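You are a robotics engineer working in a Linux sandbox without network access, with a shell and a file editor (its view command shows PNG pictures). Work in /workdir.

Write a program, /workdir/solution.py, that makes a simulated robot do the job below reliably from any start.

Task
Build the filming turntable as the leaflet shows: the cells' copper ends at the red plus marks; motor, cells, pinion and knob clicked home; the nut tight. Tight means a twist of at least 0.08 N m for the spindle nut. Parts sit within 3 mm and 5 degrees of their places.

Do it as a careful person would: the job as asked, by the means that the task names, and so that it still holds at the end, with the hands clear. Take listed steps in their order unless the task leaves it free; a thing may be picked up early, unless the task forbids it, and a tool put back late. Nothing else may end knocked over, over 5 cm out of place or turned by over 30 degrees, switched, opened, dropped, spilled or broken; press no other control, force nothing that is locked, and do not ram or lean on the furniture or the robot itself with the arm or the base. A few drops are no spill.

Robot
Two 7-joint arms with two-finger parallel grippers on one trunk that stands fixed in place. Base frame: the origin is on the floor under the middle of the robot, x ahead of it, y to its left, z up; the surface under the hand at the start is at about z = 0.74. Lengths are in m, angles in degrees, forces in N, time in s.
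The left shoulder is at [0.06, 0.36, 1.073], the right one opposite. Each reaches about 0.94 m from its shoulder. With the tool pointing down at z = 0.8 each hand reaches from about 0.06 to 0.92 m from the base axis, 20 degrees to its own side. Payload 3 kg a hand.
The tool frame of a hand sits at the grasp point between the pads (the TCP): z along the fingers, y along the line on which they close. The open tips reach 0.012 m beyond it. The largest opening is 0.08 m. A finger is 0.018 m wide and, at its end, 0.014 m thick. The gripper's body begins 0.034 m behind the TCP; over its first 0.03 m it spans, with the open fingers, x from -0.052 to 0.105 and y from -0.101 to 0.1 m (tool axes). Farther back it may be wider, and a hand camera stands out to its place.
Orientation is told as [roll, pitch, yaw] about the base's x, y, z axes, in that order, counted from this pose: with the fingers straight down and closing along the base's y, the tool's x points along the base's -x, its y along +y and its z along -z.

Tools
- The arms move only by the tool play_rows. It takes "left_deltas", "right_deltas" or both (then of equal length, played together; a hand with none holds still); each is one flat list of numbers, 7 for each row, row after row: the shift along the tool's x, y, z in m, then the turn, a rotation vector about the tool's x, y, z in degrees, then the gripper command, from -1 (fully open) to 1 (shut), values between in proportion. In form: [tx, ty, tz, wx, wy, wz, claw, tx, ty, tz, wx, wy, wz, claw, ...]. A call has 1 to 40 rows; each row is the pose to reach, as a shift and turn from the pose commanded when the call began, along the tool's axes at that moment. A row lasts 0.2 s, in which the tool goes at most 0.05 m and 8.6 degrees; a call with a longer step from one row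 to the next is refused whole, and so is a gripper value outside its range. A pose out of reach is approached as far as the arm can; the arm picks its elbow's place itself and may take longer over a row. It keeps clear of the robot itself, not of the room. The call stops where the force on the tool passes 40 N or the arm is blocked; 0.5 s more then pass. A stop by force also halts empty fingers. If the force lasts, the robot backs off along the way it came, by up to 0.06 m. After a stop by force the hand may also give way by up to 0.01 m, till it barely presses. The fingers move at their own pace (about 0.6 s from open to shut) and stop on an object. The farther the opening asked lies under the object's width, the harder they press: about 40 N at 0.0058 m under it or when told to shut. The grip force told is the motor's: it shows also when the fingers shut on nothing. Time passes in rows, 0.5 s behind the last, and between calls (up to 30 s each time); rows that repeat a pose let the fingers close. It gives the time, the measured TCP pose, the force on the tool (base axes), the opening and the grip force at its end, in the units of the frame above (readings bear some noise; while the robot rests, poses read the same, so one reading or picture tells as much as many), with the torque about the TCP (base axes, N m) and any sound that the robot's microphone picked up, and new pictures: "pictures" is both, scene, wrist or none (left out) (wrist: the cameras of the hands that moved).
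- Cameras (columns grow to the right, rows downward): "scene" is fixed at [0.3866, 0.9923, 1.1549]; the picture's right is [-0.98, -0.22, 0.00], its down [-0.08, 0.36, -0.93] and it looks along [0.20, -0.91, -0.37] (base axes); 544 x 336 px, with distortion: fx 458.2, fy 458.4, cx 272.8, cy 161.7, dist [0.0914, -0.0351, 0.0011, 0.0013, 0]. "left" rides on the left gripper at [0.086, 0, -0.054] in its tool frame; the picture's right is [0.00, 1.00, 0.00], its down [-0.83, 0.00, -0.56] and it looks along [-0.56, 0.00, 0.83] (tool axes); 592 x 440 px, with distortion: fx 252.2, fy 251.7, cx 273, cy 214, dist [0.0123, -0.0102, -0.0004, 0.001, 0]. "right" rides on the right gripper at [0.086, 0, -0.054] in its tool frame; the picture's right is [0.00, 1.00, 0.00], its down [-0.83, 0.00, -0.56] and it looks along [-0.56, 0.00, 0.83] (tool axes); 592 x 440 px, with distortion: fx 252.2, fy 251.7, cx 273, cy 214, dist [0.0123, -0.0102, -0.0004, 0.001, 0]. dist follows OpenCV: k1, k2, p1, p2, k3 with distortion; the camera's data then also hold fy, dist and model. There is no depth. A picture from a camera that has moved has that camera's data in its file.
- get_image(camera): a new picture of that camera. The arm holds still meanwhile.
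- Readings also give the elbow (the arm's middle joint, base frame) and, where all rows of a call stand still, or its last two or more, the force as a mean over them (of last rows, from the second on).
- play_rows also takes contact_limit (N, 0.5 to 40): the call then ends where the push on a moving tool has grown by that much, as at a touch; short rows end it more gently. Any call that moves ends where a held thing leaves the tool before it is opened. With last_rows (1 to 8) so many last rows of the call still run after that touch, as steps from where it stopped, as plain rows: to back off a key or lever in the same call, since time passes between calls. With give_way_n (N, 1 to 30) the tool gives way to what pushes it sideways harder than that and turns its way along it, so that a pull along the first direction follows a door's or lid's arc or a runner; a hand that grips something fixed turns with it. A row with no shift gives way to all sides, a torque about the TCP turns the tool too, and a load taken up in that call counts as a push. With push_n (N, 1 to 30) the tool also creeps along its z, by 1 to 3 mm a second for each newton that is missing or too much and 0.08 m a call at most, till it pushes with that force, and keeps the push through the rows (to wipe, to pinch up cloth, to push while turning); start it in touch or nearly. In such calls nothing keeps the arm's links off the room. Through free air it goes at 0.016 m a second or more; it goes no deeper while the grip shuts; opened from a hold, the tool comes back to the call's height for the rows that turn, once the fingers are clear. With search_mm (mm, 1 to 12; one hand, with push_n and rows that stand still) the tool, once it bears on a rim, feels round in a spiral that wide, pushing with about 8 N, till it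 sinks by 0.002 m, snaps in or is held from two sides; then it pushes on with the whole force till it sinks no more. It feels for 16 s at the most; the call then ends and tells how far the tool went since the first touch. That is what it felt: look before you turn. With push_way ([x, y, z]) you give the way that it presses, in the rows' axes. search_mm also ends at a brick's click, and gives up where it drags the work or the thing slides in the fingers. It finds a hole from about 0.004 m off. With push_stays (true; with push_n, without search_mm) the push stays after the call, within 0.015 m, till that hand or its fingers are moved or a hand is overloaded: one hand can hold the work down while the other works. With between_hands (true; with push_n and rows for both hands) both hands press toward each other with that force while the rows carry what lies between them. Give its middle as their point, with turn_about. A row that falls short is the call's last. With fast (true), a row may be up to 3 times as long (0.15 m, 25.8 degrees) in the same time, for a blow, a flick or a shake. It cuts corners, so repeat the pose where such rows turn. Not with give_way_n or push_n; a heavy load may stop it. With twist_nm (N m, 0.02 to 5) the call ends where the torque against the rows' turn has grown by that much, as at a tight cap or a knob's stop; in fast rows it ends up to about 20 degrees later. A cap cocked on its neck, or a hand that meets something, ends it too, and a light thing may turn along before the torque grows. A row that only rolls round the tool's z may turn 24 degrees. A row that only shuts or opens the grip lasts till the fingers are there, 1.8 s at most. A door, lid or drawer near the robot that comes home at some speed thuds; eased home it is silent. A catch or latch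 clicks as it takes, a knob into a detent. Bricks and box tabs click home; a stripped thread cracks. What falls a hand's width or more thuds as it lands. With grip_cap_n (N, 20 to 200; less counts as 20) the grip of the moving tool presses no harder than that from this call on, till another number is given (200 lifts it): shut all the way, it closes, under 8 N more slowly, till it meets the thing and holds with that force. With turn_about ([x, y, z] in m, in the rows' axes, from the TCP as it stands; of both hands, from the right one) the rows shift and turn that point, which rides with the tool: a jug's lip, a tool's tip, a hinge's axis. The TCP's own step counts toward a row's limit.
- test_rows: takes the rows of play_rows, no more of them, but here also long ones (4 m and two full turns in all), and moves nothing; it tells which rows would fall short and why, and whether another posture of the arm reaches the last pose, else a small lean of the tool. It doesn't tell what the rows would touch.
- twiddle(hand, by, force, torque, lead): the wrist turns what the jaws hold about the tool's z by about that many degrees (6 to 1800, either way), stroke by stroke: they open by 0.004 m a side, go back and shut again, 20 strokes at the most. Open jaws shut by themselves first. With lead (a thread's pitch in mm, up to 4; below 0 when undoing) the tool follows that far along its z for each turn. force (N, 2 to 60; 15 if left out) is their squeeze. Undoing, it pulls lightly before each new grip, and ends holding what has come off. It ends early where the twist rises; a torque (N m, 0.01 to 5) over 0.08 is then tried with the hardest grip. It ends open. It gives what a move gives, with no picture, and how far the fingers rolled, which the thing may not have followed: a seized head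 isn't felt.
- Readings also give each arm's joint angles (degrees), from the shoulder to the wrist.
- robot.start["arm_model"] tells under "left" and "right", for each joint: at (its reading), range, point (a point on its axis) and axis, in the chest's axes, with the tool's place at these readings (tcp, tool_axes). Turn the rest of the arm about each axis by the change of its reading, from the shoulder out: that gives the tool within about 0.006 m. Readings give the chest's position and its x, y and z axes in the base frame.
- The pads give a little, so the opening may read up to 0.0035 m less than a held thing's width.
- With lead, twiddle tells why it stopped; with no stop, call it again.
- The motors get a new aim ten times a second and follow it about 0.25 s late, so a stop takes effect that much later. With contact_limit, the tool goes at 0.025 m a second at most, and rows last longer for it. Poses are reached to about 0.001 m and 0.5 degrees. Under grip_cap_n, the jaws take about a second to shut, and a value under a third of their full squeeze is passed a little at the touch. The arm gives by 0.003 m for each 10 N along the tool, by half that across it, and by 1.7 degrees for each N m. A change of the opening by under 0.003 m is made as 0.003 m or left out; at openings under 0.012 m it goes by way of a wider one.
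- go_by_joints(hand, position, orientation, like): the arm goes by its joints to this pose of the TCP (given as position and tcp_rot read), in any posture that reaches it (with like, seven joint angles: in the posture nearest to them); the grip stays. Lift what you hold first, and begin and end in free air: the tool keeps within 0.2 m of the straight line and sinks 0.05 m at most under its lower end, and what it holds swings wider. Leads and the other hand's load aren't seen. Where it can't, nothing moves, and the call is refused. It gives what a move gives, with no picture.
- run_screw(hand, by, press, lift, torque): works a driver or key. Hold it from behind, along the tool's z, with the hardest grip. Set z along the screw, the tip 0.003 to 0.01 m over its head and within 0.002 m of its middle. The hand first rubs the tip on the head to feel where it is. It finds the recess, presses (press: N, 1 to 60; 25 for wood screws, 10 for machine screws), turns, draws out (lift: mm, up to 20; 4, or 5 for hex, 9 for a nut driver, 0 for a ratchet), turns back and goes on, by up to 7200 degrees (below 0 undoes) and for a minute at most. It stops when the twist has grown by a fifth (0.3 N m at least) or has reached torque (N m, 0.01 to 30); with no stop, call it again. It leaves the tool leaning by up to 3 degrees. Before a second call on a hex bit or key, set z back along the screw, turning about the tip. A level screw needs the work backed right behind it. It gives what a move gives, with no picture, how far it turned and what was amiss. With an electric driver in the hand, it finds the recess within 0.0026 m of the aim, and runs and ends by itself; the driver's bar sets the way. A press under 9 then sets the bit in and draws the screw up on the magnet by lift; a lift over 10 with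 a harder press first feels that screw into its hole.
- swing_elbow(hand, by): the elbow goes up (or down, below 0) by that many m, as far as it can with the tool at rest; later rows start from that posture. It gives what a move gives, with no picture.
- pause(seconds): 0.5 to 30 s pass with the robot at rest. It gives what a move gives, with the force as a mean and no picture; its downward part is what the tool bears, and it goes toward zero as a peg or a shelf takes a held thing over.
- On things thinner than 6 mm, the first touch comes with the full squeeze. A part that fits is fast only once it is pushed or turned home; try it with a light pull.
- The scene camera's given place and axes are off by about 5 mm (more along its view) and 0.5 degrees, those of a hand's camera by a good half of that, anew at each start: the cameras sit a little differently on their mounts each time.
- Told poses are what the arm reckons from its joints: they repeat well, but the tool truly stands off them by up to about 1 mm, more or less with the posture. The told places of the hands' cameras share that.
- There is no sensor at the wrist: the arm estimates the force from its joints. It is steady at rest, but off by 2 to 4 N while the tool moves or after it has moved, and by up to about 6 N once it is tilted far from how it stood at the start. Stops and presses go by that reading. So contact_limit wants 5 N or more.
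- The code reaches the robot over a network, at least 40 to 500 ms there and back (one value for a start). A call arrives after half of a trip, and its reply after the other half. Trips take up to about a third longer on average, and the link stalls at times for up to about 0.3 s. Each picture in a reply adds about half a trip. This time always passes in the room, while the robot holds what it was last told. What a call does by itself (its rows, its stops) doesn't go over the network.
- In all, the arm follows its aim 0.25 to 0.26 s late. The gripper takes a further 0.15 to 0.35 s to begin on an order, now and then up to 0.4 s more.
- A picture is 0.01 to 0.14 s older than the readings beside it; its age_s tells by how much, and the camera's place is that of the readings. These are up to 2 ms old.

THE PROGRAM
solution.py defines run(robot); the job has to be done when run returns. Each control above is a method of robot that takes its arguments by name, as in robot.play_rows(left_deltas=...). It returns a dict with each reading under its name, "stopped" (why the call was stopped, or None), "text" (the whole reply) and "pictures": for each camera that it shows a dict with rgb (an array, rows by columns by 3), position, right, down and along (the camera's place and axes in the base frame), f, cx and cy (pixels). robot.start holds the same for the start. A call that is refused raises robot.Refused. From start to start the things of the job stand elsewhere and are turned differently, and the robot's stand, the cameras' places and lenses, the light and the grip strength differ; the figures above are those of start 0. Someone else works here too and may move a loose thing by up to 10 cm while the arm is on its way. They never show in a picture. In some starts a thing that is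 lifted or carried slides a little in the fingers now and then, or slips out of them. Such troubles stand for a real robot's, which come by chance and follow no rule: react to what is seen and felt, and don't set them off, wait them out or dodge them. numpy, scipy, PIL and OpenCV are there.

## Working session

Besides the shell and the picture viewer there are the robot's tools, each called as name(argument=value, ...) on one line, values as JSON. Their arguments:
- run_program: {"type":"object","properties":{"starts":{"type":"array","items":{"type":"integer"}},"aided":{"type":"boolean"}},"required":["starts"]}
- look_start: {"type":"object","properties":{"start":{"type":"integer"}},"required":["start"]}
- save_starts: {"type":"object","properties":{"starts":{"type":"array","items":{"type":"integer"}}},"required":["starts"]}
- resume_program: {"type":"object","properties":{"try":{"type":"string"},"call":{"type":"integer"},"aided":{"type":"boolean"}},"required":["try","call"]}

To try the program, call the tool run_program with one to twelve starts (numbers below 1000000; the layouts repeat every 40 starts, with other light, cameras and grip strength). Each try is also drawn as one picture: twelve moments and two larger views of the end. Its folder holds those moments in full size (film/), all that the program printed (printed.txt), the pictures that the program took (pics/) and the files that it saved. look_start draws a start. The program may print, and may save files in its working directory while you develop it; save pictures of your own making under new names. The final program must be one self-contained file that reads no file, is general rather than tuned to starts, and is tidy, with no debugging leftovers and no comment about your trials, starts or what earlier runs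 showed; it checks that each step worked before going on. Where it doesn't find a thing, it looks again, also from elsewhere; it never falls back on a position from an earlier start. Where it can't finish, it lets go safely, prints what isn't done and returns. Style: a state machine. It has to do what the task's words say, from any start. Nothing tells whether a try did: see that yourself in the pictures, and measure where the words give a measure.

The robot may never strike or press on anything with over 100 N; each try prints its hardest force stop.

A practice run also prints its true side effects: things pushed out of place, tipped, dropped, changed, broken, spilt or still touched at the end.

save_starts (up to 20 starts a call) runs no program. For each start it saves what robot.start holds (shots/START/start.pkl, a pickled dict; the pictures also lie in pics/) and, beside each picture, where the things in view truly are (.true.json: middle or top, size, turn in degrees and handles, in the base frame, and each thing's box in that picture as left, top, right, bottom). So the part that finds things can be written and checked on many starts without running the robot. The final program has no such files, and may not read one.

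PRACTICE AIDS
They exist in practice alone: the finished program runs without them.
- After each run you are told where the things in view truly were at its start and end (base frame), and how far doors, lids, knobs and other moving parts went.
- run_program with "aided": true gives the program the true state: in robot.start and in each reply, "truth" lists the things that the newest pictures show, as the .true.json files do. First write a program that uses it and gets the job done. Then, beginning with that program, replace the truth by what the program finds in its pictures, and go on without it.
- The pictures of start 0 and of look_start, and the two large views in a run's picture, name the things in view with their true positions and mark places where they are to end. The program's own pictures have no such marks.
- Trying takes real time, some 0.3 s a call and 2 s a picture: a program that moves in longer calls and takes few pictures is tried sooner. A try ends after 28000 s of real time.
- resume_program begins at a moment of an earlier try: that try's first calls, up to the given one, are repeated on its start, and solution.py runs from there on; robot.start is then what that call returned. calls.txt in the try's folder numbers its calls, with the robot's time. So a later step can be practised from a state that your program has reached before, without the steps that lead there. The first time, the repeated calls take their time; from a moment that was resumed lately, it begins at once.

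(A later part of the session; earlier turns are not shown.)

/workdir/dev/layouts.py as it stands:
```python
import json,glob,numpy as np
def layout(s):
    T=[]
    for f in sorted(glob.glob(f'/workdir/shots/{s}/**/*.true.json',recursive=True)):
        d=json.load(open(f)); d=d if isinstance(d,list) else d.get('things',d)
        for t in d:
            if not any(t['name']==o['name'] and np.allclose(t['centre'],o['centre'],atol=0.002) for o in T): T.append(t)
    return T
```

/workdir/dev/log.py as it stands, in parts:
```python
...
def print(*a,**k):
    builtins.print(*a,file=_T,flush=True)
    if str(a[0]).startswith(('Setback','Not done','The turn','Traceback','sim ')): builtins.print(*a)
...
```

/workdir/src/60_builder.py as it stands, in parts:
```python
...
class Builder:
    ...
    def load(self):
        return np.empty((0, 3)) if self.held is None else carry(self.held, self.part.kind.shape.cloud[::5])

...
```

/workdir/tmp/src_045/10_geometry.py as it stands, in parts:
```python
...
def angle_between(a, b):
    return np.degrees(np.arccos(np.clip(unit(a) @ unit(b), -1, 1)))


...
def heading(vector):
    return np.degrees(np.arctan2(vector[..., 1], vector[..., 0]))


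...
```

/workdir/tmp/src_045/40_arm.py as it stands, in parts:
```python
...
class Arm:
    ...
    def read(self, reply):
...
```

```bash
cd /workdir && grep -n -m1 "did not get there" runs/045_start279/trace.txt; awk '/CHECK roller/{n++} n>=3' runs/045_start279/trace.txt | cut -c1-260 | head -70
```

```text
178:Setback: the right hand did not get there: stopped in row 8 (right hand): the force on the tool passed its limit at 40 N (the readings are from after the stop); the commanded pose is now the measured one
 603 c329 CHECK roller  H [725.5 -55.2 748.2] yaw 0.3 q 0.40 true [725. -55.] 0.0 | off [ 0.5  0.2 -0.1] ang 0.3 q 0.31 true off [-0.3 -0.1 -0.2] tilt 0
 611 c333 LOCATE knob [ 611.9 -422.2  756.6] tilt 0 yaw 0  err [ 0.9 -0.2  0.6] true tilt 0 yaw -29.0
 611 c333 PLAN knob right cost 0.3 lean 0/0 seat w 22 in hand [0. 0. 7.]
       {'contact_limit': 6}  F [-1.4  0.3  0.4] w 29.6 
 624 c340 PICK knob held [0.3 0.  7.2] pitch -0.1 w 21.1 true [1.1 1.2 7.9]
 634 c346 ALIGN knob held [0.3 0.  7.2] pitch -0.1 w 20.9 true [1.5 0.3 8.3] H [725.6 -55.3 748.2] yaw 0.4 q 0.30 true [725. -55.] 0.0 REL [-0.7  0.7 -1. ] tilt 0
       {'contact_limit': 6}  rise 2.2 F [-0.5  1.9  0.9] w 20.9 touch
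 637 c347 INSERT knob 
       {'push_n': 8}  rise 2.1 F [-1.7  1.4  7.3] w 20.9 
       {'push_n': 24}  rise 1.0 F [-3.1  0.9 21.4] w 20.9  heard: snap
       {'push_n': 4}  rise 1.0 F [1.4 3.  5.7] w 20.9 
 647 c352 PRESS knob 
 651 c356 CHECK knob  H [725.2 -55.4 748.2] yaw 0.5 q 0.33 true [724. -55.] 0.0 | off [-0.  -0.1  0.8] ang 1.4 q 0.49 true off [-1.2  0.5 -0.1] tilt 0
 664 c363 LOCATE platter [789.8 248.8 763.1] tilt 0 yaw 0  err [-0.2  1.8  0.1] true tilt 0 yaw -90.0
 670 c365 PLAN platter left cost 4.6 lean 10/10 seat w 34 in hand [ 0.5  0.  11. ]
       {'contact_limit': 6}  F [ 0.  -1.   0.9] w 41.9 
 681 c371 PICK platter held [ 1.4  0.  10.9] pitch 0.0 w 33.0 true [ 0.8 -1.3 11.4]
 690 c377 ALIGN platter held [ 1.4  0.  10.9] pitch 0.0 w 33.0 true [ 0.6 -0.1 11.6] H [724.4 -53.8 748.1] yaw 0.2 q 0.41 true [724. -55.] 0.0 REL [ 0.6 -1.  -0.6] tilt 0
       {'contact_limit': 6}  rise 24.9 F [ 0.4 -2.  -0.2] w 33.0 touch
       {'push_n': 8}  rise 11.8 F [-0.4 -2.6  0.9] w 33.0 
 694 c379 INSERT platter 
       {'push_n': 8}  rise -0.5 F [ 0.4 -0.7  1.7] w 33.0 
 697 c380 PRESS platter 
 705 c386 CHECK platter  H [724.4 -53.8 748.1] yaw 0.2 q 0.02 true [724. -55.] 0.0 | off [-0.1  0.9 -0. ] ang 0.5 q 0.63 true off [ 0.6 -0.2 -0.8] tilt 0
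Setback: the nut is not where it was
 719 c393 LOCATE nut [ 745.9 -457.3  746.1] tilt 0 yaw 0  err [ 5.9  3.7 -4.9] true tilt 43 yaw 152.0
 746 c413 SURVEY nut H [724.4 -55.  748.5] yaw 0.3 board [754.8 -54.1] pli[ 836 -239] nut[ 736 -458]
        errors pli 1 nut 6
 760 c420 SCOUR nut nut[725.3 -52.5 798.8] true [ 740. -461.  751.] tilt 43
Setback: the nut is not where it was
 770 c425 LOCATE nut [725.3 -52.5 798.8] tilt 85 yaw -156  err [-14.7 408.5  47.8] true tilt 43 yaw 152.0
 798 c445 SURVEY nut H [724.5 -54.2 747.4] yaw 1.1 board [754.8 -54.1] pli[ 837 -239] nut[ 739 -463]
        errors pli 1 nut 2
 812 c452 SCOUR nut nut[723.3 -57.5 800.5] true [ 740. -461.  751.] tilt 43
Setback: the nut is not where it was
 823 c457 LOCATE nut [723.3 -57.5 800.5] tilt 16 yaw -141  err [-16.7 403.5  49.5] true tilt 43 yaw 152.0
 853 c477 SURVEY nut H [724.5 -54.  747.5] yaw 0.7 board [754.8 -54.1] pli[ 836 -238] nut[ 737 -462]
        errors pli 1 nut 3
 866 c484 SCOUR nut nut[ 737.3 -462.   751.4] true [ 740. -461.  751.] tilt 43
Setback: the nut is not where it was
 877 c488 LOCATE nut [ 737.3 -462.   751.4] tilt 0 yaw 0  err [-2.7 -1.   0.4] true tilt 43 yaw 152.0
 905 c508 SURVEY nut H [724.4 -54.9 748.5] yaw -0.6 board [754.8 -54.1] pli[ 837 -239] nut[ 743 -456]
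        errors pli 1 nut 6
 919 c515 SCOUR nut nut[619.6 -75.1 761.2] true [ 740. -461.  751.] tilt 43
 930 c519 LOCATE nut [624.2 -73.9 760.5] tilt 89 yaw 91  err [-115.8  387.1    9.5] true tilt 43 yaw 152.0
Setback: no room to take the nut
 930 c519 PLAN nut 
       {'contact_limit': 6}  F [1.1 0.7 1.4] w 0.0 
       {'push_n': 8, 'contact_limit': 12}  F [1.8 0.8 0.8] w 0.0 touch
 950 c523 DRAG nut to [-110.1  -33.6   13.1] at [-112.6  -27.8   79.8]
Setback: the nut is not where it was
 957 c528 LOCATE nut [615.2 -88.9 760.5] tilt 89 yaw 91  err [-124.8  372.1    9.5] true tilt 43 yaw 152.0
 986 c548 SURVEY nut H [724.4 -54.5 748.2] yaw -0.7 board [754.8 -54.1] pli[ 836 -238] nut[ 737 -461]
        errors pli 1 nut 3
 999 c555 SCOUR nut nut[725.3 -51.9 798.2] true [ 740. -461.  751.] tilt 43
1009 c560 LOCATE nut [727.4 -57.4 802.5] tilt 22 yaw -29  err [-12.6 403.6  51.5] true tilt 43 yaw 152.0
1009 c560 PLAN nut right cost 14.7 lean 7/20 STAGE w 26 in hand [ 0.3  0.  10.9]
       {'contact_limit': 6}  F [0.3 1.2 0.6] w 34.3 
       {'contact_limit': 6}  F [1.1 0.  0.9] w 34.3 
Setback: no good grip on the nut
1030 c570 PICK nut 
1036 c574 LOCATE nut [726.6 -55.8 803. ] tilt 21 yaw -67  err [-13.4 405.2  52. ] true tilt 42 yaw 152.0
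1036 c574 PLAN nut right cost 11.4 lean 15/30 STAGE w 26 in hand [-0.5  0.  11.7]
       {'contact_limit': 6}  F [-0.8  0.3  0.1] w 34.1 
       {'contact_limit': 6}  F [-0.3  0.8  1.1] w 34.2 
1053 c581 PICK nut held [-0.1  0.  12. ] pitch 2.2 w 20.7 true [257.8 316.   57.6]
       {}  rise 58.7 F [-2.4  1.  -3.9] w 7.2 the force on the tool passed its limit at 40 N (the readings are from after the stop)
1060 c584 SET_DOWN nut MISHAP at [ 624.4 -229.3  823.9] elbow [ 277.  -249.9 1291. ]
Setback: the right hand did not get there: stopped in row 8 (right hand): the force on the tool passed its limit at 40 N (the readings are from after the stop); the commanded pose is now the measured one
1061 c585 RECOVER nut 
```

```bash
cd /workdir && head -75 runs/045_start310/trace.txt | cut -c1-260
```

```text
  61 c42 SURVEY  H [623.1  45.4 747.8] yaw -0.1 board [653.4  45.3] pla[701 431] pli[ 779 -148] lar[ 629 -341] cel[476 189] cel[598 214] sma[ 462 -188] rol[800 247] rol[750  69] rol[753   4] pin[ 621 -105] nut[ 713 -225] mot[ 493 -133] kno[ 431 -257]
        errors pla 4 pli 0 lar 1 cel 6 cel 7 sma 1 rol 2 rol 1 rol 1 pin 1 nut 0 mot 1 kno 1
  74 c47 LOCATE motor [ 491.3 -132.3  760.6] tilt 0 yaw 0  err [-1.7  0.7 -0.4] true tilt 0 yaw 90.0
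  84 c50 PLAN motor right cost 2.3 lean 0/0 seat w 27 in hand [0.  0.  7.5]
       {'contact_limit': 6}  F [-0.4  0.7 -0.4] w 35.1 
  93 c56 PICK motor held [0.2 0.  8.1] pitch -0.0 w 26.4 true [ 1.1 -1.   7.3]
 103 c63 ALIGN motor held [0.2 0.  8.1] pitch -0.0 w 26.4 true [1.  0.6 7.9] H [625.3  45.6 748. ] yaw -0.2 q 0.37 true [625.  45.] 0.0 REL [-0.1 -0.6  0.2] tilt 0
       {'contact_limit': 6}  rise 1.0 F [-0.9 -0.9  3.3] w 26.4 
 106 c64 INSERT motor 
       {'push_n': 8}  rise 0.9 F [-1.2 -0.9  7.2] w 26.4 
       {'push_n': 24}  rise -2.4 F [-3.2 -1.6 20.2] w 26.4  heard: snap
       {'push_n': 4}  rise -2.4 F [-0.2  1.7  5.4] w 26.4 
       {}  F [-1.1 -0.1 -0.9] w 28.2 the held thing left the tool
 116 c70 PRESS motor 
Setback: the motor does not sit right
 120 c74 CHECK motor  H [628.6  44.4 748.1] yaw -0.8 q 0.30 true [628.9  43.8] -7.0 | off [-5.5  1.1 -1.3] ang 2.9 q 0.45 true off [-5.9 -0.3 -0. ] tilt 0
 127 c79 LOCATE motor [622.5  -7.3 766.6] tilt 0 yaw 0  err [ 0.5  0.7 -0.4] true tilt 0 yaw 153.0
 127 c79 PLAN motor right cost 2.8 lean 0/0 seat w 27 in hand [0.  0.  7.5]
       {'contact_limit': 6}  F [-2.   0.1 -0.3] w 35.1 
 143 c85 PICK motor held [0.2 0.  7.3] pitch 0.0 w 26.7 true [ 0.4 -0.6  7. ]
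       {}  rise 71.1 F [-2.3 -0.1 -0.8] w 26.4  heard: pop
 151 c91 ALIGN motor held [0.2 0.  7.7] pitch 9.0 w 26.4 true [ 0.7 -0.2  8.3] H [625.6  35.9 748.1] yaw -8.5 q 0.36 true [625.8  35.5] -8.0 REL [-0.4 -0.5 -0.5] tilt 1
       {'contact_limit': 6}  rise 3.5 F [-1.5 -0.7  1.9] w 26.4 touch
 153 c92 INSERT motor 
       {'push_n': 8}  rise 2.5 F [-2.5 -1.5  6.4] w 26.4 
       {'push_n': 24}  rise -0.4 F [-5.  -2.5 20.2] w 26.4  heard: snap
       {'push_n': 4}  rise -0.4 F [0.1 0.1 5.6] w 26.4 
       {}  F [-1.7  0.6 -1. ] w 32.1 the held thing left the tool
 164 c98 PRESS motor 
       {'contact_limit': 6}  F [-1.9  0.5  1.4] w 10.2 touch
       {'push_n': 24}  F [-5.5 -1.7 16.7] w 10.2 the force on the tool passed its limit at 40 N (the readings are from after the stop)
       {'push_n': 30}  F [-3.8 -1.1 25.1] w 10.8 
       {'push_n': 4}  F [0.5 2.1 6.8] w 10.2 
 175 c104 THUMB motor 
Setback: the motor has not clicked
 179 c108 CHECK motor  H [625.2  36.  748.1] yaw -8.8 q 0.37 true [624.8  35.2] -9.0 | off [-0.5 -1.   1.3] ang 3.2 q 0.37 true off [-0.4 -0.6 -0.1] tilt 0
 186 c112 LOCATE motor [617.4 -15.9 767.2] tilt 0 yaw 0  err [0.4 0.1 0.2] true tilt 0 yaw 152.0
 186 c112 PLAN motor right cost 2.8 lean 0/0 seat w 27 in hand [0.  0.  7.5]
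       {'contact_limit': 6}  F [-1.2  0.1  1.1] w 35.7 
 201 c118 PICK motor held [0.  0.  7.8] pitch -0.2 w 26.4 true [ 0.1 -0.6  7.9]
       {'push_n': 8}  rise -0.2 F [-2.8 -0.3  7.4] w 26.4 
       {'push_n': 24}  rise -2.5 F [-3.9 -0.7 21. ] w 26.4 
       {'push_n': 4}  rise -2.5 F [0.9 1.5 5.9] w 26.4 
       {}  F [-0.8 -0.5 -1.4] w 32.4 the held thing left the tool
 211 c124 PRESS motor 
       {'contact_limit': 6}  F [-1.7 -1.2  0. ] w 9.0 touch
       {'push_n': 24}  F [-3.8 -3.2 20.2] w 9.0 
       {'push_n': 30}  F [-3.1 -1.7 29.5] w 9.0 
       {'push_n': 4}  F [ 0.1 -0.3  6.9] w 9.0 
 223 c130 THUMB motor 
 228 c134 CHECK motor  H [624.1  36.3 748.2] yaw -10.0 q 0.39 true [623.7  35.9] -10.0 | off [-0.3 -0.6  0.5] ang 1.3 q 0.42 true off [-0.2 -0.1 -0.2] tilt 0
       {'contact_limit': 6}  F [-1.3 -0.1 -0.2] w 10.2 
       {'push_n': 24}  F [-3.1 -1.6 18.6] w 9.9 
       {'push_n': 30}  F [-2.2 -0.8 29.2] w 9.9 
       {'push_n': 4}  F [-0.3  1.1  6.8] w 10.2 
 241 c140 MEND motor 
 253 c148 LOCATE cell [593.4 210.5 758.6] tilt 90 yaw -89  err [-1.6  0.5 -0.4] true tilt 6 yaw -90.0
 253 c148 PLAN cell left cost 4.9 lean 15/15 seat w 14 in hand [0.  0.  6.5]
       {'contact_limit': 6}  F [ 0.5 -0.2  1.1] w 22.2 
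 267 c156 PICK cell held [0.5 0.  6. ] pitch -0.1 w 13.2 true [0.1 1.2 6.4]
 277 c163 ALIGN cell held [0.5 0.  6. ] pitch -0.1 w 13.2 true [-0.2  1.   5.7] H [622.6  36.5 748.1] yaw -9.9 q 0.31 true [623.7  35.9] -10.0 REL [0.4 0.3 0.4] tilt 9
       {'contact_limit': 6}  rise 2.9 F [ 1.7 -1.2 -0.2] w 13.2 touch
 280 c164 INSERT cell 
       {'push_n': 8}  rise 0.5 F [ 1.  -1.4  5.6] w 13.2  heard: snap
       {'push_n': 4}  rise 0.5 F [ 1.8 -2.1  4.5] w 13.2 
 288 c168 PRESS cell 
 294 c173 CHECK cell  H [622.6  36.2 748.1] yaw -9.9 q 0.34 true [623.7  35.9] -10.0 | off [-0.1 -0.2  0.3] ang 0.7 q 0.43 true off [ 1.7 -0.6  0.9] tilt 9
 300 c177 LOCATE cell [474.3 188.7 751.3] tilt 101 yaw 167  err [-1.7 -0.3 -0.7] true tilt 14 yaw 167.0
 300 c177 PLAN cell left cost 7.4 lean 10/15 seat w 14 in hand [0. 0. 8.]
       {'contact_limit': 6}  F [ 0.  -1.   1.4] w 22.5 
 319 c184 PICK cell held [0.2 0.  7.3] pitch 0.5 w 12.9 true [ 1.9 -0.8  7. ]
 330 c191 ALIGN cell held [0.2 0.  7.3] pitch 0.5 w 12.9 true [2.1 0.2 6.8] H [622.5  36.7 748.1] yaw -9.9 q 0.30 true [623.7  35.9] -10.0 REL [-2.5  1.2  0.7] tilt 15
       {'contact_limit': 6}  rise 3.2 F [ 1.9 -1.  -0.2] w 12.9 touch
 334 c192 INSERT cell 
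       {'push_n': 8}  rise 0.1 F [ 1.5 -0.7  6.2] w 12.9  heard: snap
```

View /workdir/runs/045_start279/film.png

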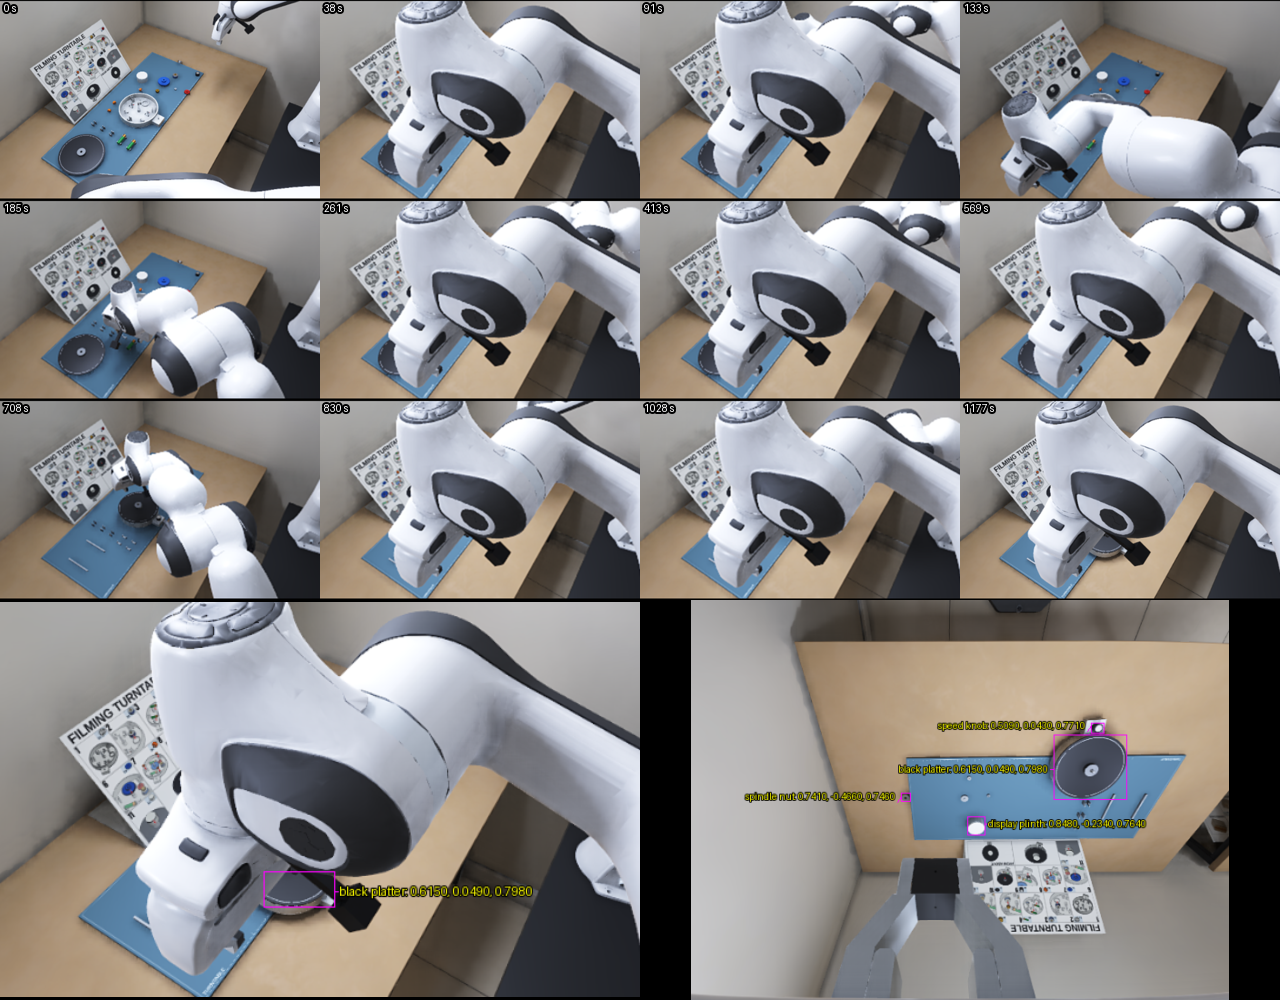

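```bash
cd /workdir && cat > tmp/c310.py <<'EOF'
exec(open('/workdir/dev/ld.py').read())
D=pickle.load(open('runs/045_start310/log.pkl','rb'))
for c in D['calls']:
    if 100<c[3]<180:
        kw={k:v for k,v in c[2].items() if 'deltas' not in k and k!='push_way'}
        print('%.1f'%c[3],c[11],c[1],kw,c[4][:3,3],'yaw %.1f lean %.1f'%(heading(-c[4][:3,0]),angle_between(c[4][:3,2],-Z)),'w %.1f'%c[7],'F',c[9],'T',c[10])
EOF
python3 tmp/c310.py; cat src/10_geometry.py
```

```text
101.4 ALIGN play_rows {} [624.9  -6.2 786.9] yaw 69.7 lean 0.2 w 26.4 F [-1.8 -0.5 -0.2] T [0.05, -0.26, 0.02]
103.4 ALIGN play_rows {} [624.9  -6.2 784.7] yaw 69.7 lean 0.2 w 26.4 F [-1.4 -0.2  1. ] T [0.14, -0.07, 0.02]
105.8 INSERT play_rows {'contact_limit': 6} [625.8  -5.9 776.1] yaw 69.7 lean 0.1 w 26.4 F [-0.9 -0.9  3.3] T [0.02, 0.04, -0.01]
107.9 PRESS play_rows {'push_n': 8, 'give_way_n': 2} [625.8  -5.9 776. ] yaw 69.7 lean 0.1 w 26.4 F [-1.2  -0.91  7.18] T [0.01, 0.07, -0.01]
110.1 PRESS play_rows {'push_n': 24, 'give_way_n': 2} [625.6  -5.5 772.7] yaw 70.2 lean 0.8 w 26.4 F [-3.16 -1.57 20.23] T [-0.07, -0.08, 0.18]
112.3 PRESS play_rows {'push_n': 4, 'give_way_n': 2} [625.1  -5.9 772.7] yaw 70.0 lean 0.4 w 26.4 F [-0.21  1.72  5.36] T [0.03, -0.14, 0.08]
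114.3 PRESS play_rows {} [623.6  -6.8 768.9] yaw 70.0 lean 0.3 w 33.3 F [-0.68 -1.51  1.25] T [0.03, -0.1, 0.14]
115.4 PRESS play_rows {} [623.2  -6.4 815.1] yaw 70.0 lean 0.3 w 28.2 F [-1.1 -0.1 -0.9] T [0.03, -0.05, 0.06]
116.3 PRESS play_rows {} [623.2  -6.4 814.2] yaw 70.0 lean 0.2 w 32.4 F [-1.4 -0.8  0. ] T [0.06, -0.16, 0.11]
118.3 CHECK play_rows {} [623.3  -6.7 814.2] yaw 70.0 lean 0.3 w 80.1 F [-1.72 -0.63 -0.49] T [0.06, -0.2, 0.05]
120.5 CHECK play_rows {} [647.8  59.2 837.2] yaw 69.9 lean 0.3 w 80.1 F [-1.3 -0.6 -0.6] T [0.08, -0.1, 0.01]
123.5 LOCATE play_rows {} [628.4  -2.6 830.5] yaw 52.3 lean 0.2 w 80.1 F [-1.9 -0.8  0.6] T [0.13, -0.17, 0.11]
126.4 LOCATE play_rows {} [622.4  -3.  830.1] yaw 132.0 lean 0.1 w 80.1 F [-1.7  0.6 -1.2] T [-0.08, -0.05, 0.24]
127.4 LOCATE swing_elbow {'hand': 'right', 'by': 0.12} [622.1  -3.2 829.7] yaw 131.9 lean 0.1 w 80.1 F [-1.8 -0.3  0.3] T [0.03, 0.0, -0.02]
135.9 PICK play_rows {} [657.7  53.6 837.5] yaw 60.1 lean 0.1 w 35.1 F [-1.2  0.3  0.1] T [0.11, -0.14, 0.09]
137.7 PICK play_rows {} [621.7  -7.8 805.9] yaw 60.1 lean 0.3 w 35.1 F [-1.8 -0.2  0.4] T [0.0, -0.07, 0.09]
140.7 PICK play_rows {'contact_limit': 6} [621.7  -7.4 774. ] yaw 60.1 lean 0.3 w 35.1 F [-2.   0.1 -0.3] T [0.07, -0.12, 0.1]
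142.7 PICK play_rows {} [621.9  -7.5 774.2] yaw 60.0 lean 0.1 w 26.7 F [-1.77  0.41  1.17] T [-0.05, -0.17, 0.06]
144.1 ALIGN play_rows {} [621.7  -8.1 785.8] yaw 60.1 lean 0.1 w 26.7 F [-1.9 -0.2 -5.2] T [-0.12, -0.33, 0.11]
146.7 ALIGN play_rows {} [653.8  56.6 845.3] yaw 66.6 lean 0.3 w 26.4 F [-2.3 -0.1 -0.8] T [0.02, -0.23, 0.03]
149.4 ALIGN play_rows {} [619.3 -14.  788.2] yaw 64.4 lean 12.9 w 26.4 F [-0.2 -0.1 -0.7] T [-0.08, 0.08, 0.11]
151.4 ALIGN play_rows {} [617.  -16.3 785. ] yaw 61.6 lean 9.0 w 26.4 F [-0.8 -0.7 -0.7] T [0.04, -0.13, 0.13]
153.4 INSERT play_rows {'contact_limit': 6} [617.5 -16.3 778.2] yaw 61.6 lean 9.0 w 26.4 F [-1.5 -0.7  1.9] T [-0.06, -0.15, 0.07]
155.6 PRESS play_rows {'push_n': 8, 'give_way_n': 2} [618.  -16.3 777.2] yaw 61.6 lean 9.3 w 26.4 F [-2.53 -1.48  6.43] T [-0.02, -0.19, 0.14]
157.7 PRESS play_rows {'push_n': 24, 'give_way_n': 2} [617.5 -16.9 774.3] yaw 61.7 lean 9.6 w 26.4 F [-4.96 -2.5  20.25] T [-0.01, -0.13, 0.2]
159.9 PRESS play_rows {'push_n': 4, 'give_way_n': 2} [617.1 -17.2 774.3] yaw 61.5 lean 9.5 w 26.4 F [0.11 0.09 5.56] T [-0.15, -0.21, 0.23]
161.5 PRESS play_rows {} [616.6 -17.8 772.4] yaw 61.7 lean 9.1 w 33.0 F [-0.12 -0.41  0.79] T [-0.11, -0.03, 0.3]
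162.3 PRESS play_rows {} [616.2 -18.  793.7] yaw 61.6 lean 9.1 w 32.1 F [-1.7  0.6 -1. ] T [-0.01, -0.17, 0.17]
163.5 PRESS play_rows {} [616.  -17.7 817.1] yaw 61.6 lean 9.1 w 32.1 F [-0.3 -1.  -0.8] T [0.2, 0.01, 0.03]
165.1 THUMB play_rows {} [621.1 -10.7 800.3] yaw 61.6 lean 9.1 w 10.2 F [-1.  -0.6  0.4] T [0.12, 0.08, 0.21]
166.8 THUMB play_rows {'contact_limit': 6} [622.1 -10.  795.2] yaw 61.6 lean 9.1 w 10.2 F [-1.9  0.5  1.4] T [0.0, -0.11, 0.14]
168.8 THUMB play_rows {'push_n': 24, 'give_way_n': 2} [619.2 -12.6 784.9] yaw 61.4 lean 9.1 w 10.2 F [-5.5  -1.7  16.74] T [-0.09, 0.0, -0.04]
171.0 THUMB play_rows {'push_n': 30, 'give_way_n': 2} [619.9 -12.  784.5] yaw 61.6 lean 8.9 w 10.8 F [-3.84 -1.05 25.08] T [-0.23, 0.15, -0.04]
173.2 THUMB play_rows {'push_n': 4, 'give_way_n': 2} [617.7 -13.6 784.6] yaw 61.6 lean 8.5 w 10.2 F [0.53 2.08 6.82] T [-0.08, -0.13, 0.05]
174.6 THUMB play_rows {} [617.1 -14.  822.5] yaw 61.5 lean 8.4 w 10.2 F [-1.7  1.4 -1.2] T [-0.13, -0.09, 0.03]
177.0 CHECK play_rows {} [617.1 -14.  822.7] yaw 61.5 lean 8.4 w 80.1 F [-1.74  1.31 -1.13] T [-0.12, -0.09, 0.03]
179.1 CHECK play_rows {} [650.7  46.4 837.5] yaw 61.5 lean 8.4 w 80.1 F [-1.5 -0.4  0.2] T [0.09, -0.11, 0.13]
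"""Builds the filming turntable from the kit, in the order of its leaflet.

The hand cameras find the housing, the board and the parts by fitting solid models to the
pictures. A state machine then takes each part through: look, pick, carry, seat, check.
Lengths are in millimetres and angles in degrees; frames are 4 x 4 matrices.
"""
import copy
import itertools
from dataclasses import dataclass
from enum import Enum, auto
from functools import cached_property, lru_cache

import cv2
import numpy as np
from scipy.spatial.transform import Rotation

X, Y, Z = np.eye(3)
TABLE_Z = 740.0
BOARD_Z = TABLE_Z + 8.0


# ---------------------------------------------------------------------------------------------
# Frames
# ---------------------------------------------------------------------------------------------

def unit(v):
    return v / np.maximum(np.linalg.norm(v, axis=-1, keepdims=True), 1e-12)


def turn(vector):
    """Rotation matrix of a rotation vector in degrees."""
    return cv2.Rodrigues(np.radians(np.asarray(vector, float)))[0]


def turn_vector(rotation):
    return Rotation.from_matrix(rotation).as_rotvec(degrees=True)


def angle_between(a, b):
    return np.degrees(np.arccos(np.clip(unit(a) @ unit(b), -1, 1)))


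def swing(a, b):
    """The shortest rotation that takes direction a to direction b."""
    axis = np.cross(a, b)
    if np.linalg.norm(axis) < 1e-9:
        axis = np.cross(a, X if abs(unit(a)[0]) < 0.9 else Y)
    return turn(unit(axis) * angle_between(a, b))


def frame(place=(0, 0, 0), rotation=None):
    result = np.eye(4)
    result[:3, 3] = place
    if rotation is not None:
        result[:3, :3] = rotation
    return result


def level_frame(x, y, z, yaw=0.0):
    return frame((x, y, z), turn(Z * yaw))


def axis_frame(place, axis):
    """A frame for a round thing: its z is the given axis, and its y is level."""
    return frame(place, turn(Z * heading(axis)) @ turn(Y * angle_between(axis, Z)))


def inverse(pose):
    return frame(-pose[:3, :3].T @ pose[:3, 3], pose[:3, :3].T)


def carry(pose, points):
    return np.asarray(points, float) @ pose[:3, :3].T + pose[:3, 3]


def shifted(pose, shift):
    return frame(pose[:3, 3] + shift, pose[:3, :3])


def nudged(pose, change):
    """The pose shifted along its own axes by change[:3] and turned about them by change[3:]."""
    return pose @ frame(change[:3], turn(change[3:6]))


def lattice(step, *halves):
    """Points a step apart that fill a box of these half widths."""
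    lines = [step * np.arange(-round(half / step), round(half / step) + 1) for half in halves]
    return np.array(list(itertools.product(*lines)), float)


def distinct(points, apart, count):
    """The first few of the points that keep apart from each other."""
    chosen = []
    for point in points:
        if len(chosen) < count and all(np.linalg.norm(point - other) > apart for other in chosen):
            chosen.append(point)
    return chosen


def heading(vector):
    return np.degrees(np.arctan2(vector[..., 1], vector[..., 0]))


def wrap(angle, middle=0.0):
    return (angle - middle + 180) % 360 - 180 + middle


def ramp(value, low, high):
    """0 at low, 1 at high, and linear in between."""
    return np.clip((value - low) / (high - low), 0, 1)


# ---------------------------------------------------------------------------------------------
# Solids, and what a camera sees of them
# ---------------------------------------------------------------------------------------------

SKIN = 0.15
CORNERS = np.array(list(itertools.product((-1, 1), repeat=3)))


def midpoints(half, spacing):
    count = max(1, int(round(2 * half / spacing)))
    return (np.arange(count) + 0.5) * 2 * half / count - half, 2 * half / count


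def slab(origin, rays, half):
    rays = np.where(np.abs(rays) < 1e-9, 1e-9, rays)
    a, b = (-half - origin) / rays, (half - origin) / rays
    return np.minimum(a, b), np.maximum(a, b)


class Round:
    """A cylinder or tube along z, with the paint of its side and of its ends."""

    def __init__(self, radius, low, high, side='grey', ends=None, bore=0.0, at=(0, 0), bevel=0.0,
                 toothed=False):
        self.pose = frame((*at, (low + high) / 2))
        self.radius, self.bore, self.bevel, self.sharpness = radius, bore, bevel, 0.3 if toothed else 1.0
        self.half = np.array([radius, radius, (high - low) / 2])
        self.paint, self.ends = side, ends or side

    @staticmethod
    def ring(radius, spacing):
        count = max(10, int(2 * np.pi * radius / spacing))
        angle = 2 * np.pi * (np.arange(count) + 0.5) / count
        return np.column_stack([np.cos(angle), np.sin(angle), 0 * angle]), 2 * np.pi * radius / count

    def creases(self, spacing):
        """Points on the sharp edges, and the piece of edge that each stands for."""
        for radius, weight in ((0 if self.bevel else self.radius, self.sharpness), (self.bore, 1.0)):
            out, step = self.ring(radius, spacing)
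            for sign in (-1, 1) if radius else ():
                yield out * radius + Z * sign * self.half, np.cross(Z, out) * step * weight

    def outline(self, eye, spacing):
        """The same for the lines along which the side and the rounded rims turn away from the eye."""
        for end in (-Z, Z) if self.bevel else ():
            out, step = self.ring(self.radius, spacing)
            core = out * (self.radius - self.bevel) + end * (self.half[2] - self.bevel)
            outward, endward = np.sum((eye - core) * out, axis=1)[:, None], ((eye - core) @ end)[:, None]
            normal = unit(np.abs(endward) * out * (outward * endward < 0) + np.abs(outward) * end)
            yield core + (self.bevel - SKIN / 2) * normal, np.cross(Z, out) * step
        far = np.hypot(eye[0], eye[1])
        if far > self.radius and self.half[2] > 0.5:
            heights, step = midpoints(self.half[2] - self.bevel, spacing)
            for sign in (-1, 1):
                angle = np.arctan2(eye[1], eye[0]) + sign * np.arccos(self.radius / far)
                foot = self.radius * np.array([np.cos(angle), np.sin(angle), 0])
                yield foot + heights[:, None] * Z, np.tile(Z * step, (len(heights), 1))

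    def faces(self, spacing):
        """Points on the surface, the area vector of each, and their paint."""
        heights, rise = midpoints(self.half[2], spacing)
        for radius, sign, paint in ((self.radius, 1, self.paint), (self.bore, -1, 'black')):
            out, step = self.ring(radius, spacing)
            for z in heights if radius else ():
                yield out * radius + Z * z, sign * out * step * rise, paint
        radii, width = midpoints((self.radius - self.bore) / 2, spacing)
        for radius in radii + (self.radius + self.bore) / 2:
            out, step = self.ring(radius, spacing)
            for sign in (-1, 1):
                yield out * radius + Z * sign * self.half, 0 * out + Z * sign * step * width, self.ends

    def hit(self, origin, rays):
        """How far each ray goes till it meets the solid."""
        a = np.maximum(rays[:, 0] ** 2 + rays[:, 1] ** 2, 1e-12)
        b, c = rays[:, :2] @ origin[:2], origin[:2] @ origin[:2]

        def crossing(radius):
            root = b * b - a * (c - radius * radius)
            width = np.sqrt(np.maximum(root, 0))
            return np.where(root > 0, (-b - width) / a, np.inf), (-b + width) / a

        skin = SKIN + 0.45 * self.bevel
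        near, far = slab(origin[2], rays[:, 2], max(self.half[2] - skin, 0.01))
        enter, leave = crossing(self.radius - skin)
        near, far = np.maximum(near, enter), np.minimum(far, leave)
        if self.bore:
            enter, leave = crossing(self.bore + SKIN)
            near = np.where((near > enter) & (near < leave), leave, near)
        return np.where((near < far) & (near > 0), near, np.inf)


class Block:
    """A box, given by its extent along x, y and z in a frame."""

    def __init__(self, xs, ys, zs, paint='grey', within=None):
        extent = np.array([xs, ys, zs], float)
        self.pose = (np.eye(4) if within is None else within) @ frame(extent.mean(axis=1))
        self.half, self.paint = np.abs(extent[:, 1] - extent[:, 0]) / 2, paint

    def creases(self, spacing):
        for k, axis in enumerate((X, Y, Z)):
            places, step = midpoints(self.half[k], spacing)
            for corner in CORNERS[CORNERS[:, k] > 0] * self.half * (1 - axis):
                yield corner + places[:, None] * axis, np.tile(axis * step, (len(places), 1))

    def outline(self, eye, spacing):
        return ()

    def faces(self, spacing):
        for k, axis in enumerate((X, Y, Z)):
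            us, du = midpoints(self.half[k - 1], spacing)
            vs, dv = midpoints(self.half[k - 2], spacing)
            grid = np.zeros((len(us) * len(vs), 3))
            grid[:, k - 1], grid[:, k - 2] = np.repeat(us, len(vs)), np.tile(vs, len(us))
            for sign in (-1, 1):
                yield grid + sign * self.half * axis, 0 * grid + sign * axis * du * dv, self.paint

    def hit(self, origin, rays):
        near, far = slab(origin, rays, np.maximum(self.half - SKIN, 0.01))
        near, far = np.maximum.reduce(near.T.copy()), np.minimum.reduce(far.T.copy())
        return np.where((near < far) & (near > 0), near, np.inf)


class Shape:
    """A rigid thing made of cylinders and boxes; spacing and patch set how finely it is sampled."""

    def __init__(self, solids, spacing=1.5, patch=2.5):
        self.solids, self.spacing, self.patch = solids, spacing, patch
        self.inward = [inverse(solid.pose) for solid in solids]

    def at(self, pose):
        """Its solids, moved to a pose."""
        solids = [copy.copy(solid) for solid in self.solids]
        for solid in solids:
            solid.pose = pose @ solid.pose
        return solids

    @staticmethod
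    def gather(items):
        moved = [(carry(s.pose, p), v @ s.pose[:3, :3].T) for s, (p, v) in items]
        return tuple(np.concatenate([m[k] for m in moved] + [np.empty((0, 3))]) for k in (0, 1))

    @cached_property
    def creases(self):
        return self.gather((s, c) for s in self.solids for c in s.creases(self.spacing))

    @cached_property
    def faces(self):
        faces = [(s, f) for s in self.solids for f in s.faces(self.patch) if f[2] != 'mirror']
        paints = np.concatenate([[list(PAINTS).index(f[2])] * len(f[0]) for _, f in faces])
        return *self.gather((s, f[:2]) for s, f in faces), paints

    @cached_property
    def cloud(self):
        return np.vstack([self.creases[0], self.faces[0]])

    @cached_property
    def radius(self):
        return np.linalg.norm(self.cloud, axis=1).max()

    @cached_property
    def flat(self):
        return np.ptp(self.cloud[:, 2]) < self.radius / 2

    def depth(self, eye, rays):
        """How far each ray from the eye goes till it meets the shape."""
        first = np.full(len(rays), np.inf)
        for solid, inward in zip(self.solids, self.inward):
            middle = solid.pose[:3, 3] - eye
            near = np.flatnonzero((rays @ middle) ** 2 > middle @ middle - solid.half @ solid.half)
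            if len(near):
                met = solid.hit(carry(inward, eye), rays[near] @ inward[:3, :3].T)
                first[near] = np.minimum(first[near], met)
        return first

    def hides(self, eye, points):
        """Which of the points the shape covers, as seen from the eye."""
        reach = np.linalg.norm(points - eye, axis=1)
        return self.depth(eye, (points - eye) / reach[:, None]) < reach - 0.1

    def edges(self, eye):
        """The edges that the eye sees: points, and the piece of edge at each."""
        outline = self.gather((solid, line) for solid, inward in zip(self.solids, self.inward)
                              for line in solid.outline(carry(inward, eye), self.spacing))
        points, pieces = (np.vstack(pair) for pair in zip(self.creases, outline))
        seen = ~self.hides(eye, points)
        return points[seen], pieces[seen]

    def surface(self, eye):
        """The surface that the eye sees: points, the area that each shows, and their paint."""
        spots, areas, paints = self.faces
        shown = np.sum(areas * unit(eye - spots), axis=1)
        seen = np.flatnonzero(shown > 0)
        seen = seen[~self.hides(eye, spots[seen])]
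        return spots[seen], shown[seen], paints[seen]
```

```bash
cd /workdir && grep -B4 -A1 "held thing left" runs/04[2345]_start*/trace.txt | grep -A0 "PRESS\|THUMB\|CHECK" | cut -c1-100 | head -20; cat > tmp/sink.py <<'EOF'
import glob,pickle,numpy as np,collections
np.set_printoptions(precision=1,suppress=True,linewidth=200)
S=collections.defaultdict(list)
for d in sorted(glob.glob('runs/04[2345]_start*')):
    try: D=pickle.load(open(d+'/log.pkl','rb'))
    except Exception: continue
    C=D['calls']; V=D['views']
    for i,c in enumerate(C[1:-2],1):
        if c[11] in('PRESS','CHECK') and c[7]>C[i-1][7]+2.5 and c[7]<70 and C[i-1][11] in('PRESS','INSERT','TIGHTEN') and c[1]=='play_rows':
            kind=[v['kind'] for v in V if v['t']<=c[3]][-1]
            S[kind].append((*(c[4]-C[i-1][4])[:3,3],C[i-1][9][2],C[i+1][7]-c[7],C[i-1][4][2,3],C[i+1][8] is not None))
            if C[i+1][8] or abs(C[i+1][7]-c[7])>1.5: print(d,kind,'%.0f'%c[3],np.array(S[kind][-1]),C[i+1][8])
for k,v in S.items():
    v=np.array(v); print(k,len(v),'dz',np.percentile(v[:,2],[0,10,50,90,100]),'lat',np.percentile(np.hypot(v[:,0],v[:,1]),[50,90,100]),'Fz',np.percentile(v[:,3],[0,50,100]),'z',np.percentile(v[:,5],[0,10,50,90,100]))
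EOF
python3 tmp/sink.py
```

```text
runs/042_start201/trace.txt- 129 c67 PRESS motor 
--
runs/042_start213/trace.txt- 113 c65 PRESS motor 
--
runs/042_start231/trace.txt- 129 c68 PRESS motor 
--
runs/042_start234/trace.txt- 112 c63 PRESS motor 
--
runs/043_start246/trace.txt- 134 c71 PRESS motor 
--
runs/044_start262/trace.txt- 124 c68 PRESS motor 
--
runs/044_start311/trace.txt- 130 c67 PRESS motor 
--
runs/045_start306/trace.txt- 126 c69 PRESS motor 
--
runs/045_start307/trace.txt- 146 c71 PRESS motor 
--
runs/045_start310/trace.txt- 116 c70 PRESS motor 
--
runs/042_start201 motor 126 [ -0.7  -1.1  -1.6   5.7  -1.  772.7   1. ] stopped in row 2 (right hand): the held thing left the tool; the commanded pose is now the measured one
runs/042_start213 motor 111 [ -0.6   0.4  -2.4   5.5  -1.9 772.2   1. ] stopped in row 3 (left hand): the held thing left the tool; the commanded pose is now the measured one
runs/042_start231 motor 126 [ -0.2  -0.8  -2.1   6.    5.2 772.9   1. ] stopped in row 3 (right hand): the held thing left the tool; the commanded pose is now the measured one
runs/042_start231 motor 127 [  1.1   0.7  32.5   1.   -6.7 770.8   0. ] None
runs/042_start234 motor 109 [ -0.3   0.5  -2.2   5.7  -2.1 772.4   1. ] stopped in row 3 (left hand): the held thing left the tool; the commanded pose is now the measured one
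runs/043_start246 motor 132 [ -0.1  -0.5  -2.    5.5  -1.3 772.4   1. ] stopped in row 3 (right hand): the held thing left the tool; the commanded pose is now the measured one
runs/044_start262 motor 121 [ -0.6  -1.2  -2.5   5.6  -1.5 772.4   1. ] stopped in row 2 (right hand): the held thing left the tool; the commanded pose is now the measured one
runs/044_start311 motor 128 [ -0.6  -0.7  -1.9   6.   -5.9 772.5   1. ] stopped in row 3 (right hand): the held thing left the tool; the commanded pose is now the measured one
runs/044_start311 motor 130 [  0.9  -1.2   5.2  -0.5  47.9 810.6   0. ] None
runs/045_start306 motor 124 [ -0.4  -0.6  -2.1   5.5  -0.5 774.3   1. ] stopped in row 2 (right hand): the held thing left the tool; the commanded pose is now the measured one
runs/045_start307 motor 143 [ -0.4  -0.7  -1.8   5.9  -0.8 772.7   1. ] stopped in row 3 (right hand): the held thing left the tool; the commanded pose is now the measured one
runs/045_start310 motor 114 [ -1.5  -0.9  -3.8   5.4  -5.1 772.7   1. ] stopped in row 4 (right hand): the held thing left the tool; the commanded pose is now the measured one
runs/045_start310 motor 116 [  0.    0.   -0.9  -0.9  47.7 815.1   0. ] None
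runs/045_start310 motor 162 [ -0.5  -0.6  -1.9   5.6  -0.9 774.3   1. ] stopped in row 2 (right hand): the held thing left the tool; the commanded pose is now the measured one
runs/045_start310 motor 209 [ -0.9  -1.2  -2.4   5.9  -0.9 772.6   1. ] stopped in row 3 (right hand): the held thing left the tool; the commanded pose is now the measured one
motor 53 dz [-3.8 -2.1  0.   0.  32.5] lat [0.2 1.3 1.7] Fz [-0.9  5.7  6.7] z [770.8 772.1 772.8 774.5 815.1]
cell 96 dz [-3.1 -2.3 -0.8  0.   0.4] lat [0.4 1.2 1.6] Fz [3.4 4.3 6.8] z [768.9 770.6 772.2 773.2 777.6]
pinion 48 dz [-2.3 -1.5  0.   0.1  0.2] lat [0.3 1.  1.4] Fz [3.6 6.1 6.8] z [782.8 783.4 784.  787.1 787.7]
small gear 48 dz [-1.4 -1.2 -0.4  0.   0.1] lat [0.1 0.6 1.6] Fz [-0.8  3.4  8.3] z [790.1 790.5 791.  791.7 791.9]
large gear 48 dz [-1.8 -1.  -0.5  0.   0.7] lat [0.2 0.6 0.9] Fz [-0.5  2.9  7.1] z [790.4 790.8 791.2 791.9 795.8]
roller 142 dz [-2.1 -1.2  0.   0.   0.2] lat [0.1 0.4 1.4] Fz [-1.3  2.9  8.9] z [781.4 782.5 783.3 784.9 786.4]
knob 47 dz [-3.  -1.9  0.   0.1  0.2] lat [0.4 1.2 1.6] Fz [5.1 5.9 6.6] z [782.  782.4 785.3 786.2 786.6]
platter 47 dz [-1.9 -1.   0.   0.   0.1] lat [0.1 0.5 1.3] Fz [-2.1  3.1  7.7] z [803.4 803.5 804.4 805.2 809.4]
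nut 48 dz [-0.1 -0.1  0.   0.   0.1] lat [0.  0.1 0.1] Fz [-1.8  0.6  7.9] z [815.1 815.8 816.3 817.1 819.1]
plinth 46 dz [-1.4 -1.1 -0.9  0.   0.1] lat [0.1 0.5 0.9] Fz [-2.2  2.   4.7] z [818.6 819.3 819.8 820.3 825.6]
```

```bash
cd /workdir && cat dev/plans.py; cat tmp/locr.py; sed -n 20,60p dev/vis.py
```

```text
exec(open('/workdir/dev/vis.py').read())
from layouts import layout
class Fake:
    def __init__(s,st): s.start=st
def scene_of(s):
    T=layout(s); H=[t for t in T if 'housing' in t['name']][0]['centre']; H=frame((H[0]*1000+18,H[1]*1000,748))
    sc=Scene(shifted(H,X*30),H,[np.array([60,360,1073.]),np.array([60,-360,1073.])])
    for t in T:
        for k in LEAFLET_ORDER:
            if t['name'].endswith(k.name):
                c=np.array(t['centre'])*1000
                if k.lies: ax=turn(Z*t['yaw'])@X
                else:
                    b=c-sc.board[:3,3]; out=-X if b[0]<-150 else Y*np.sign(b[1])
                    ax=turn(np.cross(Z,out)*t['tilt'])@Z
                sc.loose.append(Part(k,axis_frame(c,ax)))
    return sc
for s in map(int,sys.argv[1:]) if len(sys.argv)>1 else range(40):
    st=pickle.load(open(f'/workdir/shots/{s}/start.pkl','rb')); arms=[Arm(Fake(st),x) for x in ('left','right')]
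    sc=scene_of(s); row=[]; t0=time.time()
    for k in LEAFLET_ORDER:
        for part in [p for p in sc.loose if p.kind is k]:
            txt=''
            for n in range(4):
                p=plan_part(part,sc,arms,n)
                if p is None or p.seat is not None: break
                txt+='(%s%.0f/%.0f)'%(p.arm.side[0],p.cost,angle_between(p.grasp[:3,2],-Z))
                P=sc.housing@p.place; part.pose=resting_pose(k,P[:2,3],heading(P[:3,2]),90*k.lies)
            if txt or not p or p.cost>6.5: row.append(k.name[:3]+txt+(':%s%.1f/%.0f/%.0f'%(p.arm.side[0],p.cost,angle_between(p.grasp[:3,2],-Z),angle_between((p.place@p.hold.pose)[:3,2],-Z)) if p else ':FAIL'))
            if p:
                for a in arms: a.parked=a is not p.arm
            sc.build(part,p.seat if p and p.seat is not None else sc.free_seats(k)[0])
    print(s,' '.join(row),'%.0fs'%(time.time()-t0),flush=True)
import pickle,sys,numpy as np
O=[{**pickle.load(open('tmp/loc_%s_0.pkl'%a,'rb')),**pickle.load(open('tmp/loc_%s_1.pkl'%a,'rb'))} for a in sys.argv[1:]]
for i in sorted(O[0]):
    if any(o[i][4]>3 or o[i][5]>10 for o in O): print(i,*O[0][i][:3],*['| tilt %.0f err %.1f dt %.0f ev %.0f q %.2f'%o[i][3:8] for o in O])
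for o in O: print(len(o),sum(v[4]>3 or v[5]>10 for v in o.values()),np.mean([v[8] for v in o.values()]))
    k=size/(2*half); h=size if centre is not None else int(size*view.size[1]/view.size[0])
    M=np.array([[-k,0,size/2+k*c[0]],[0,-k,h/2+k*c[1]]])
    img=view.image*(0.6+0.4*view.clear[...,None]) if mask else view.image
    im=cv2.warpAffine(img,M,(size,h),flags=cv2.INTER_CUBIC)
    im=(im*min(2.0,235/max(np.percentile(im,99),1))).clip(0,255).astype(np.uint8)
    for shape,pose in things:
        p,_=shape.edges(carry(inverse(pose),view.eye))
        for q in view.pixels(carry(pose,p))@M[:,:2].T+M[:,2]:
            if abs(q).max()<5000: cv2.circle(im,(int(q[0]*16),int(q[1]*16)),10,(255,255,0),-1,cv2.LINE_AA,4)
    return im
```

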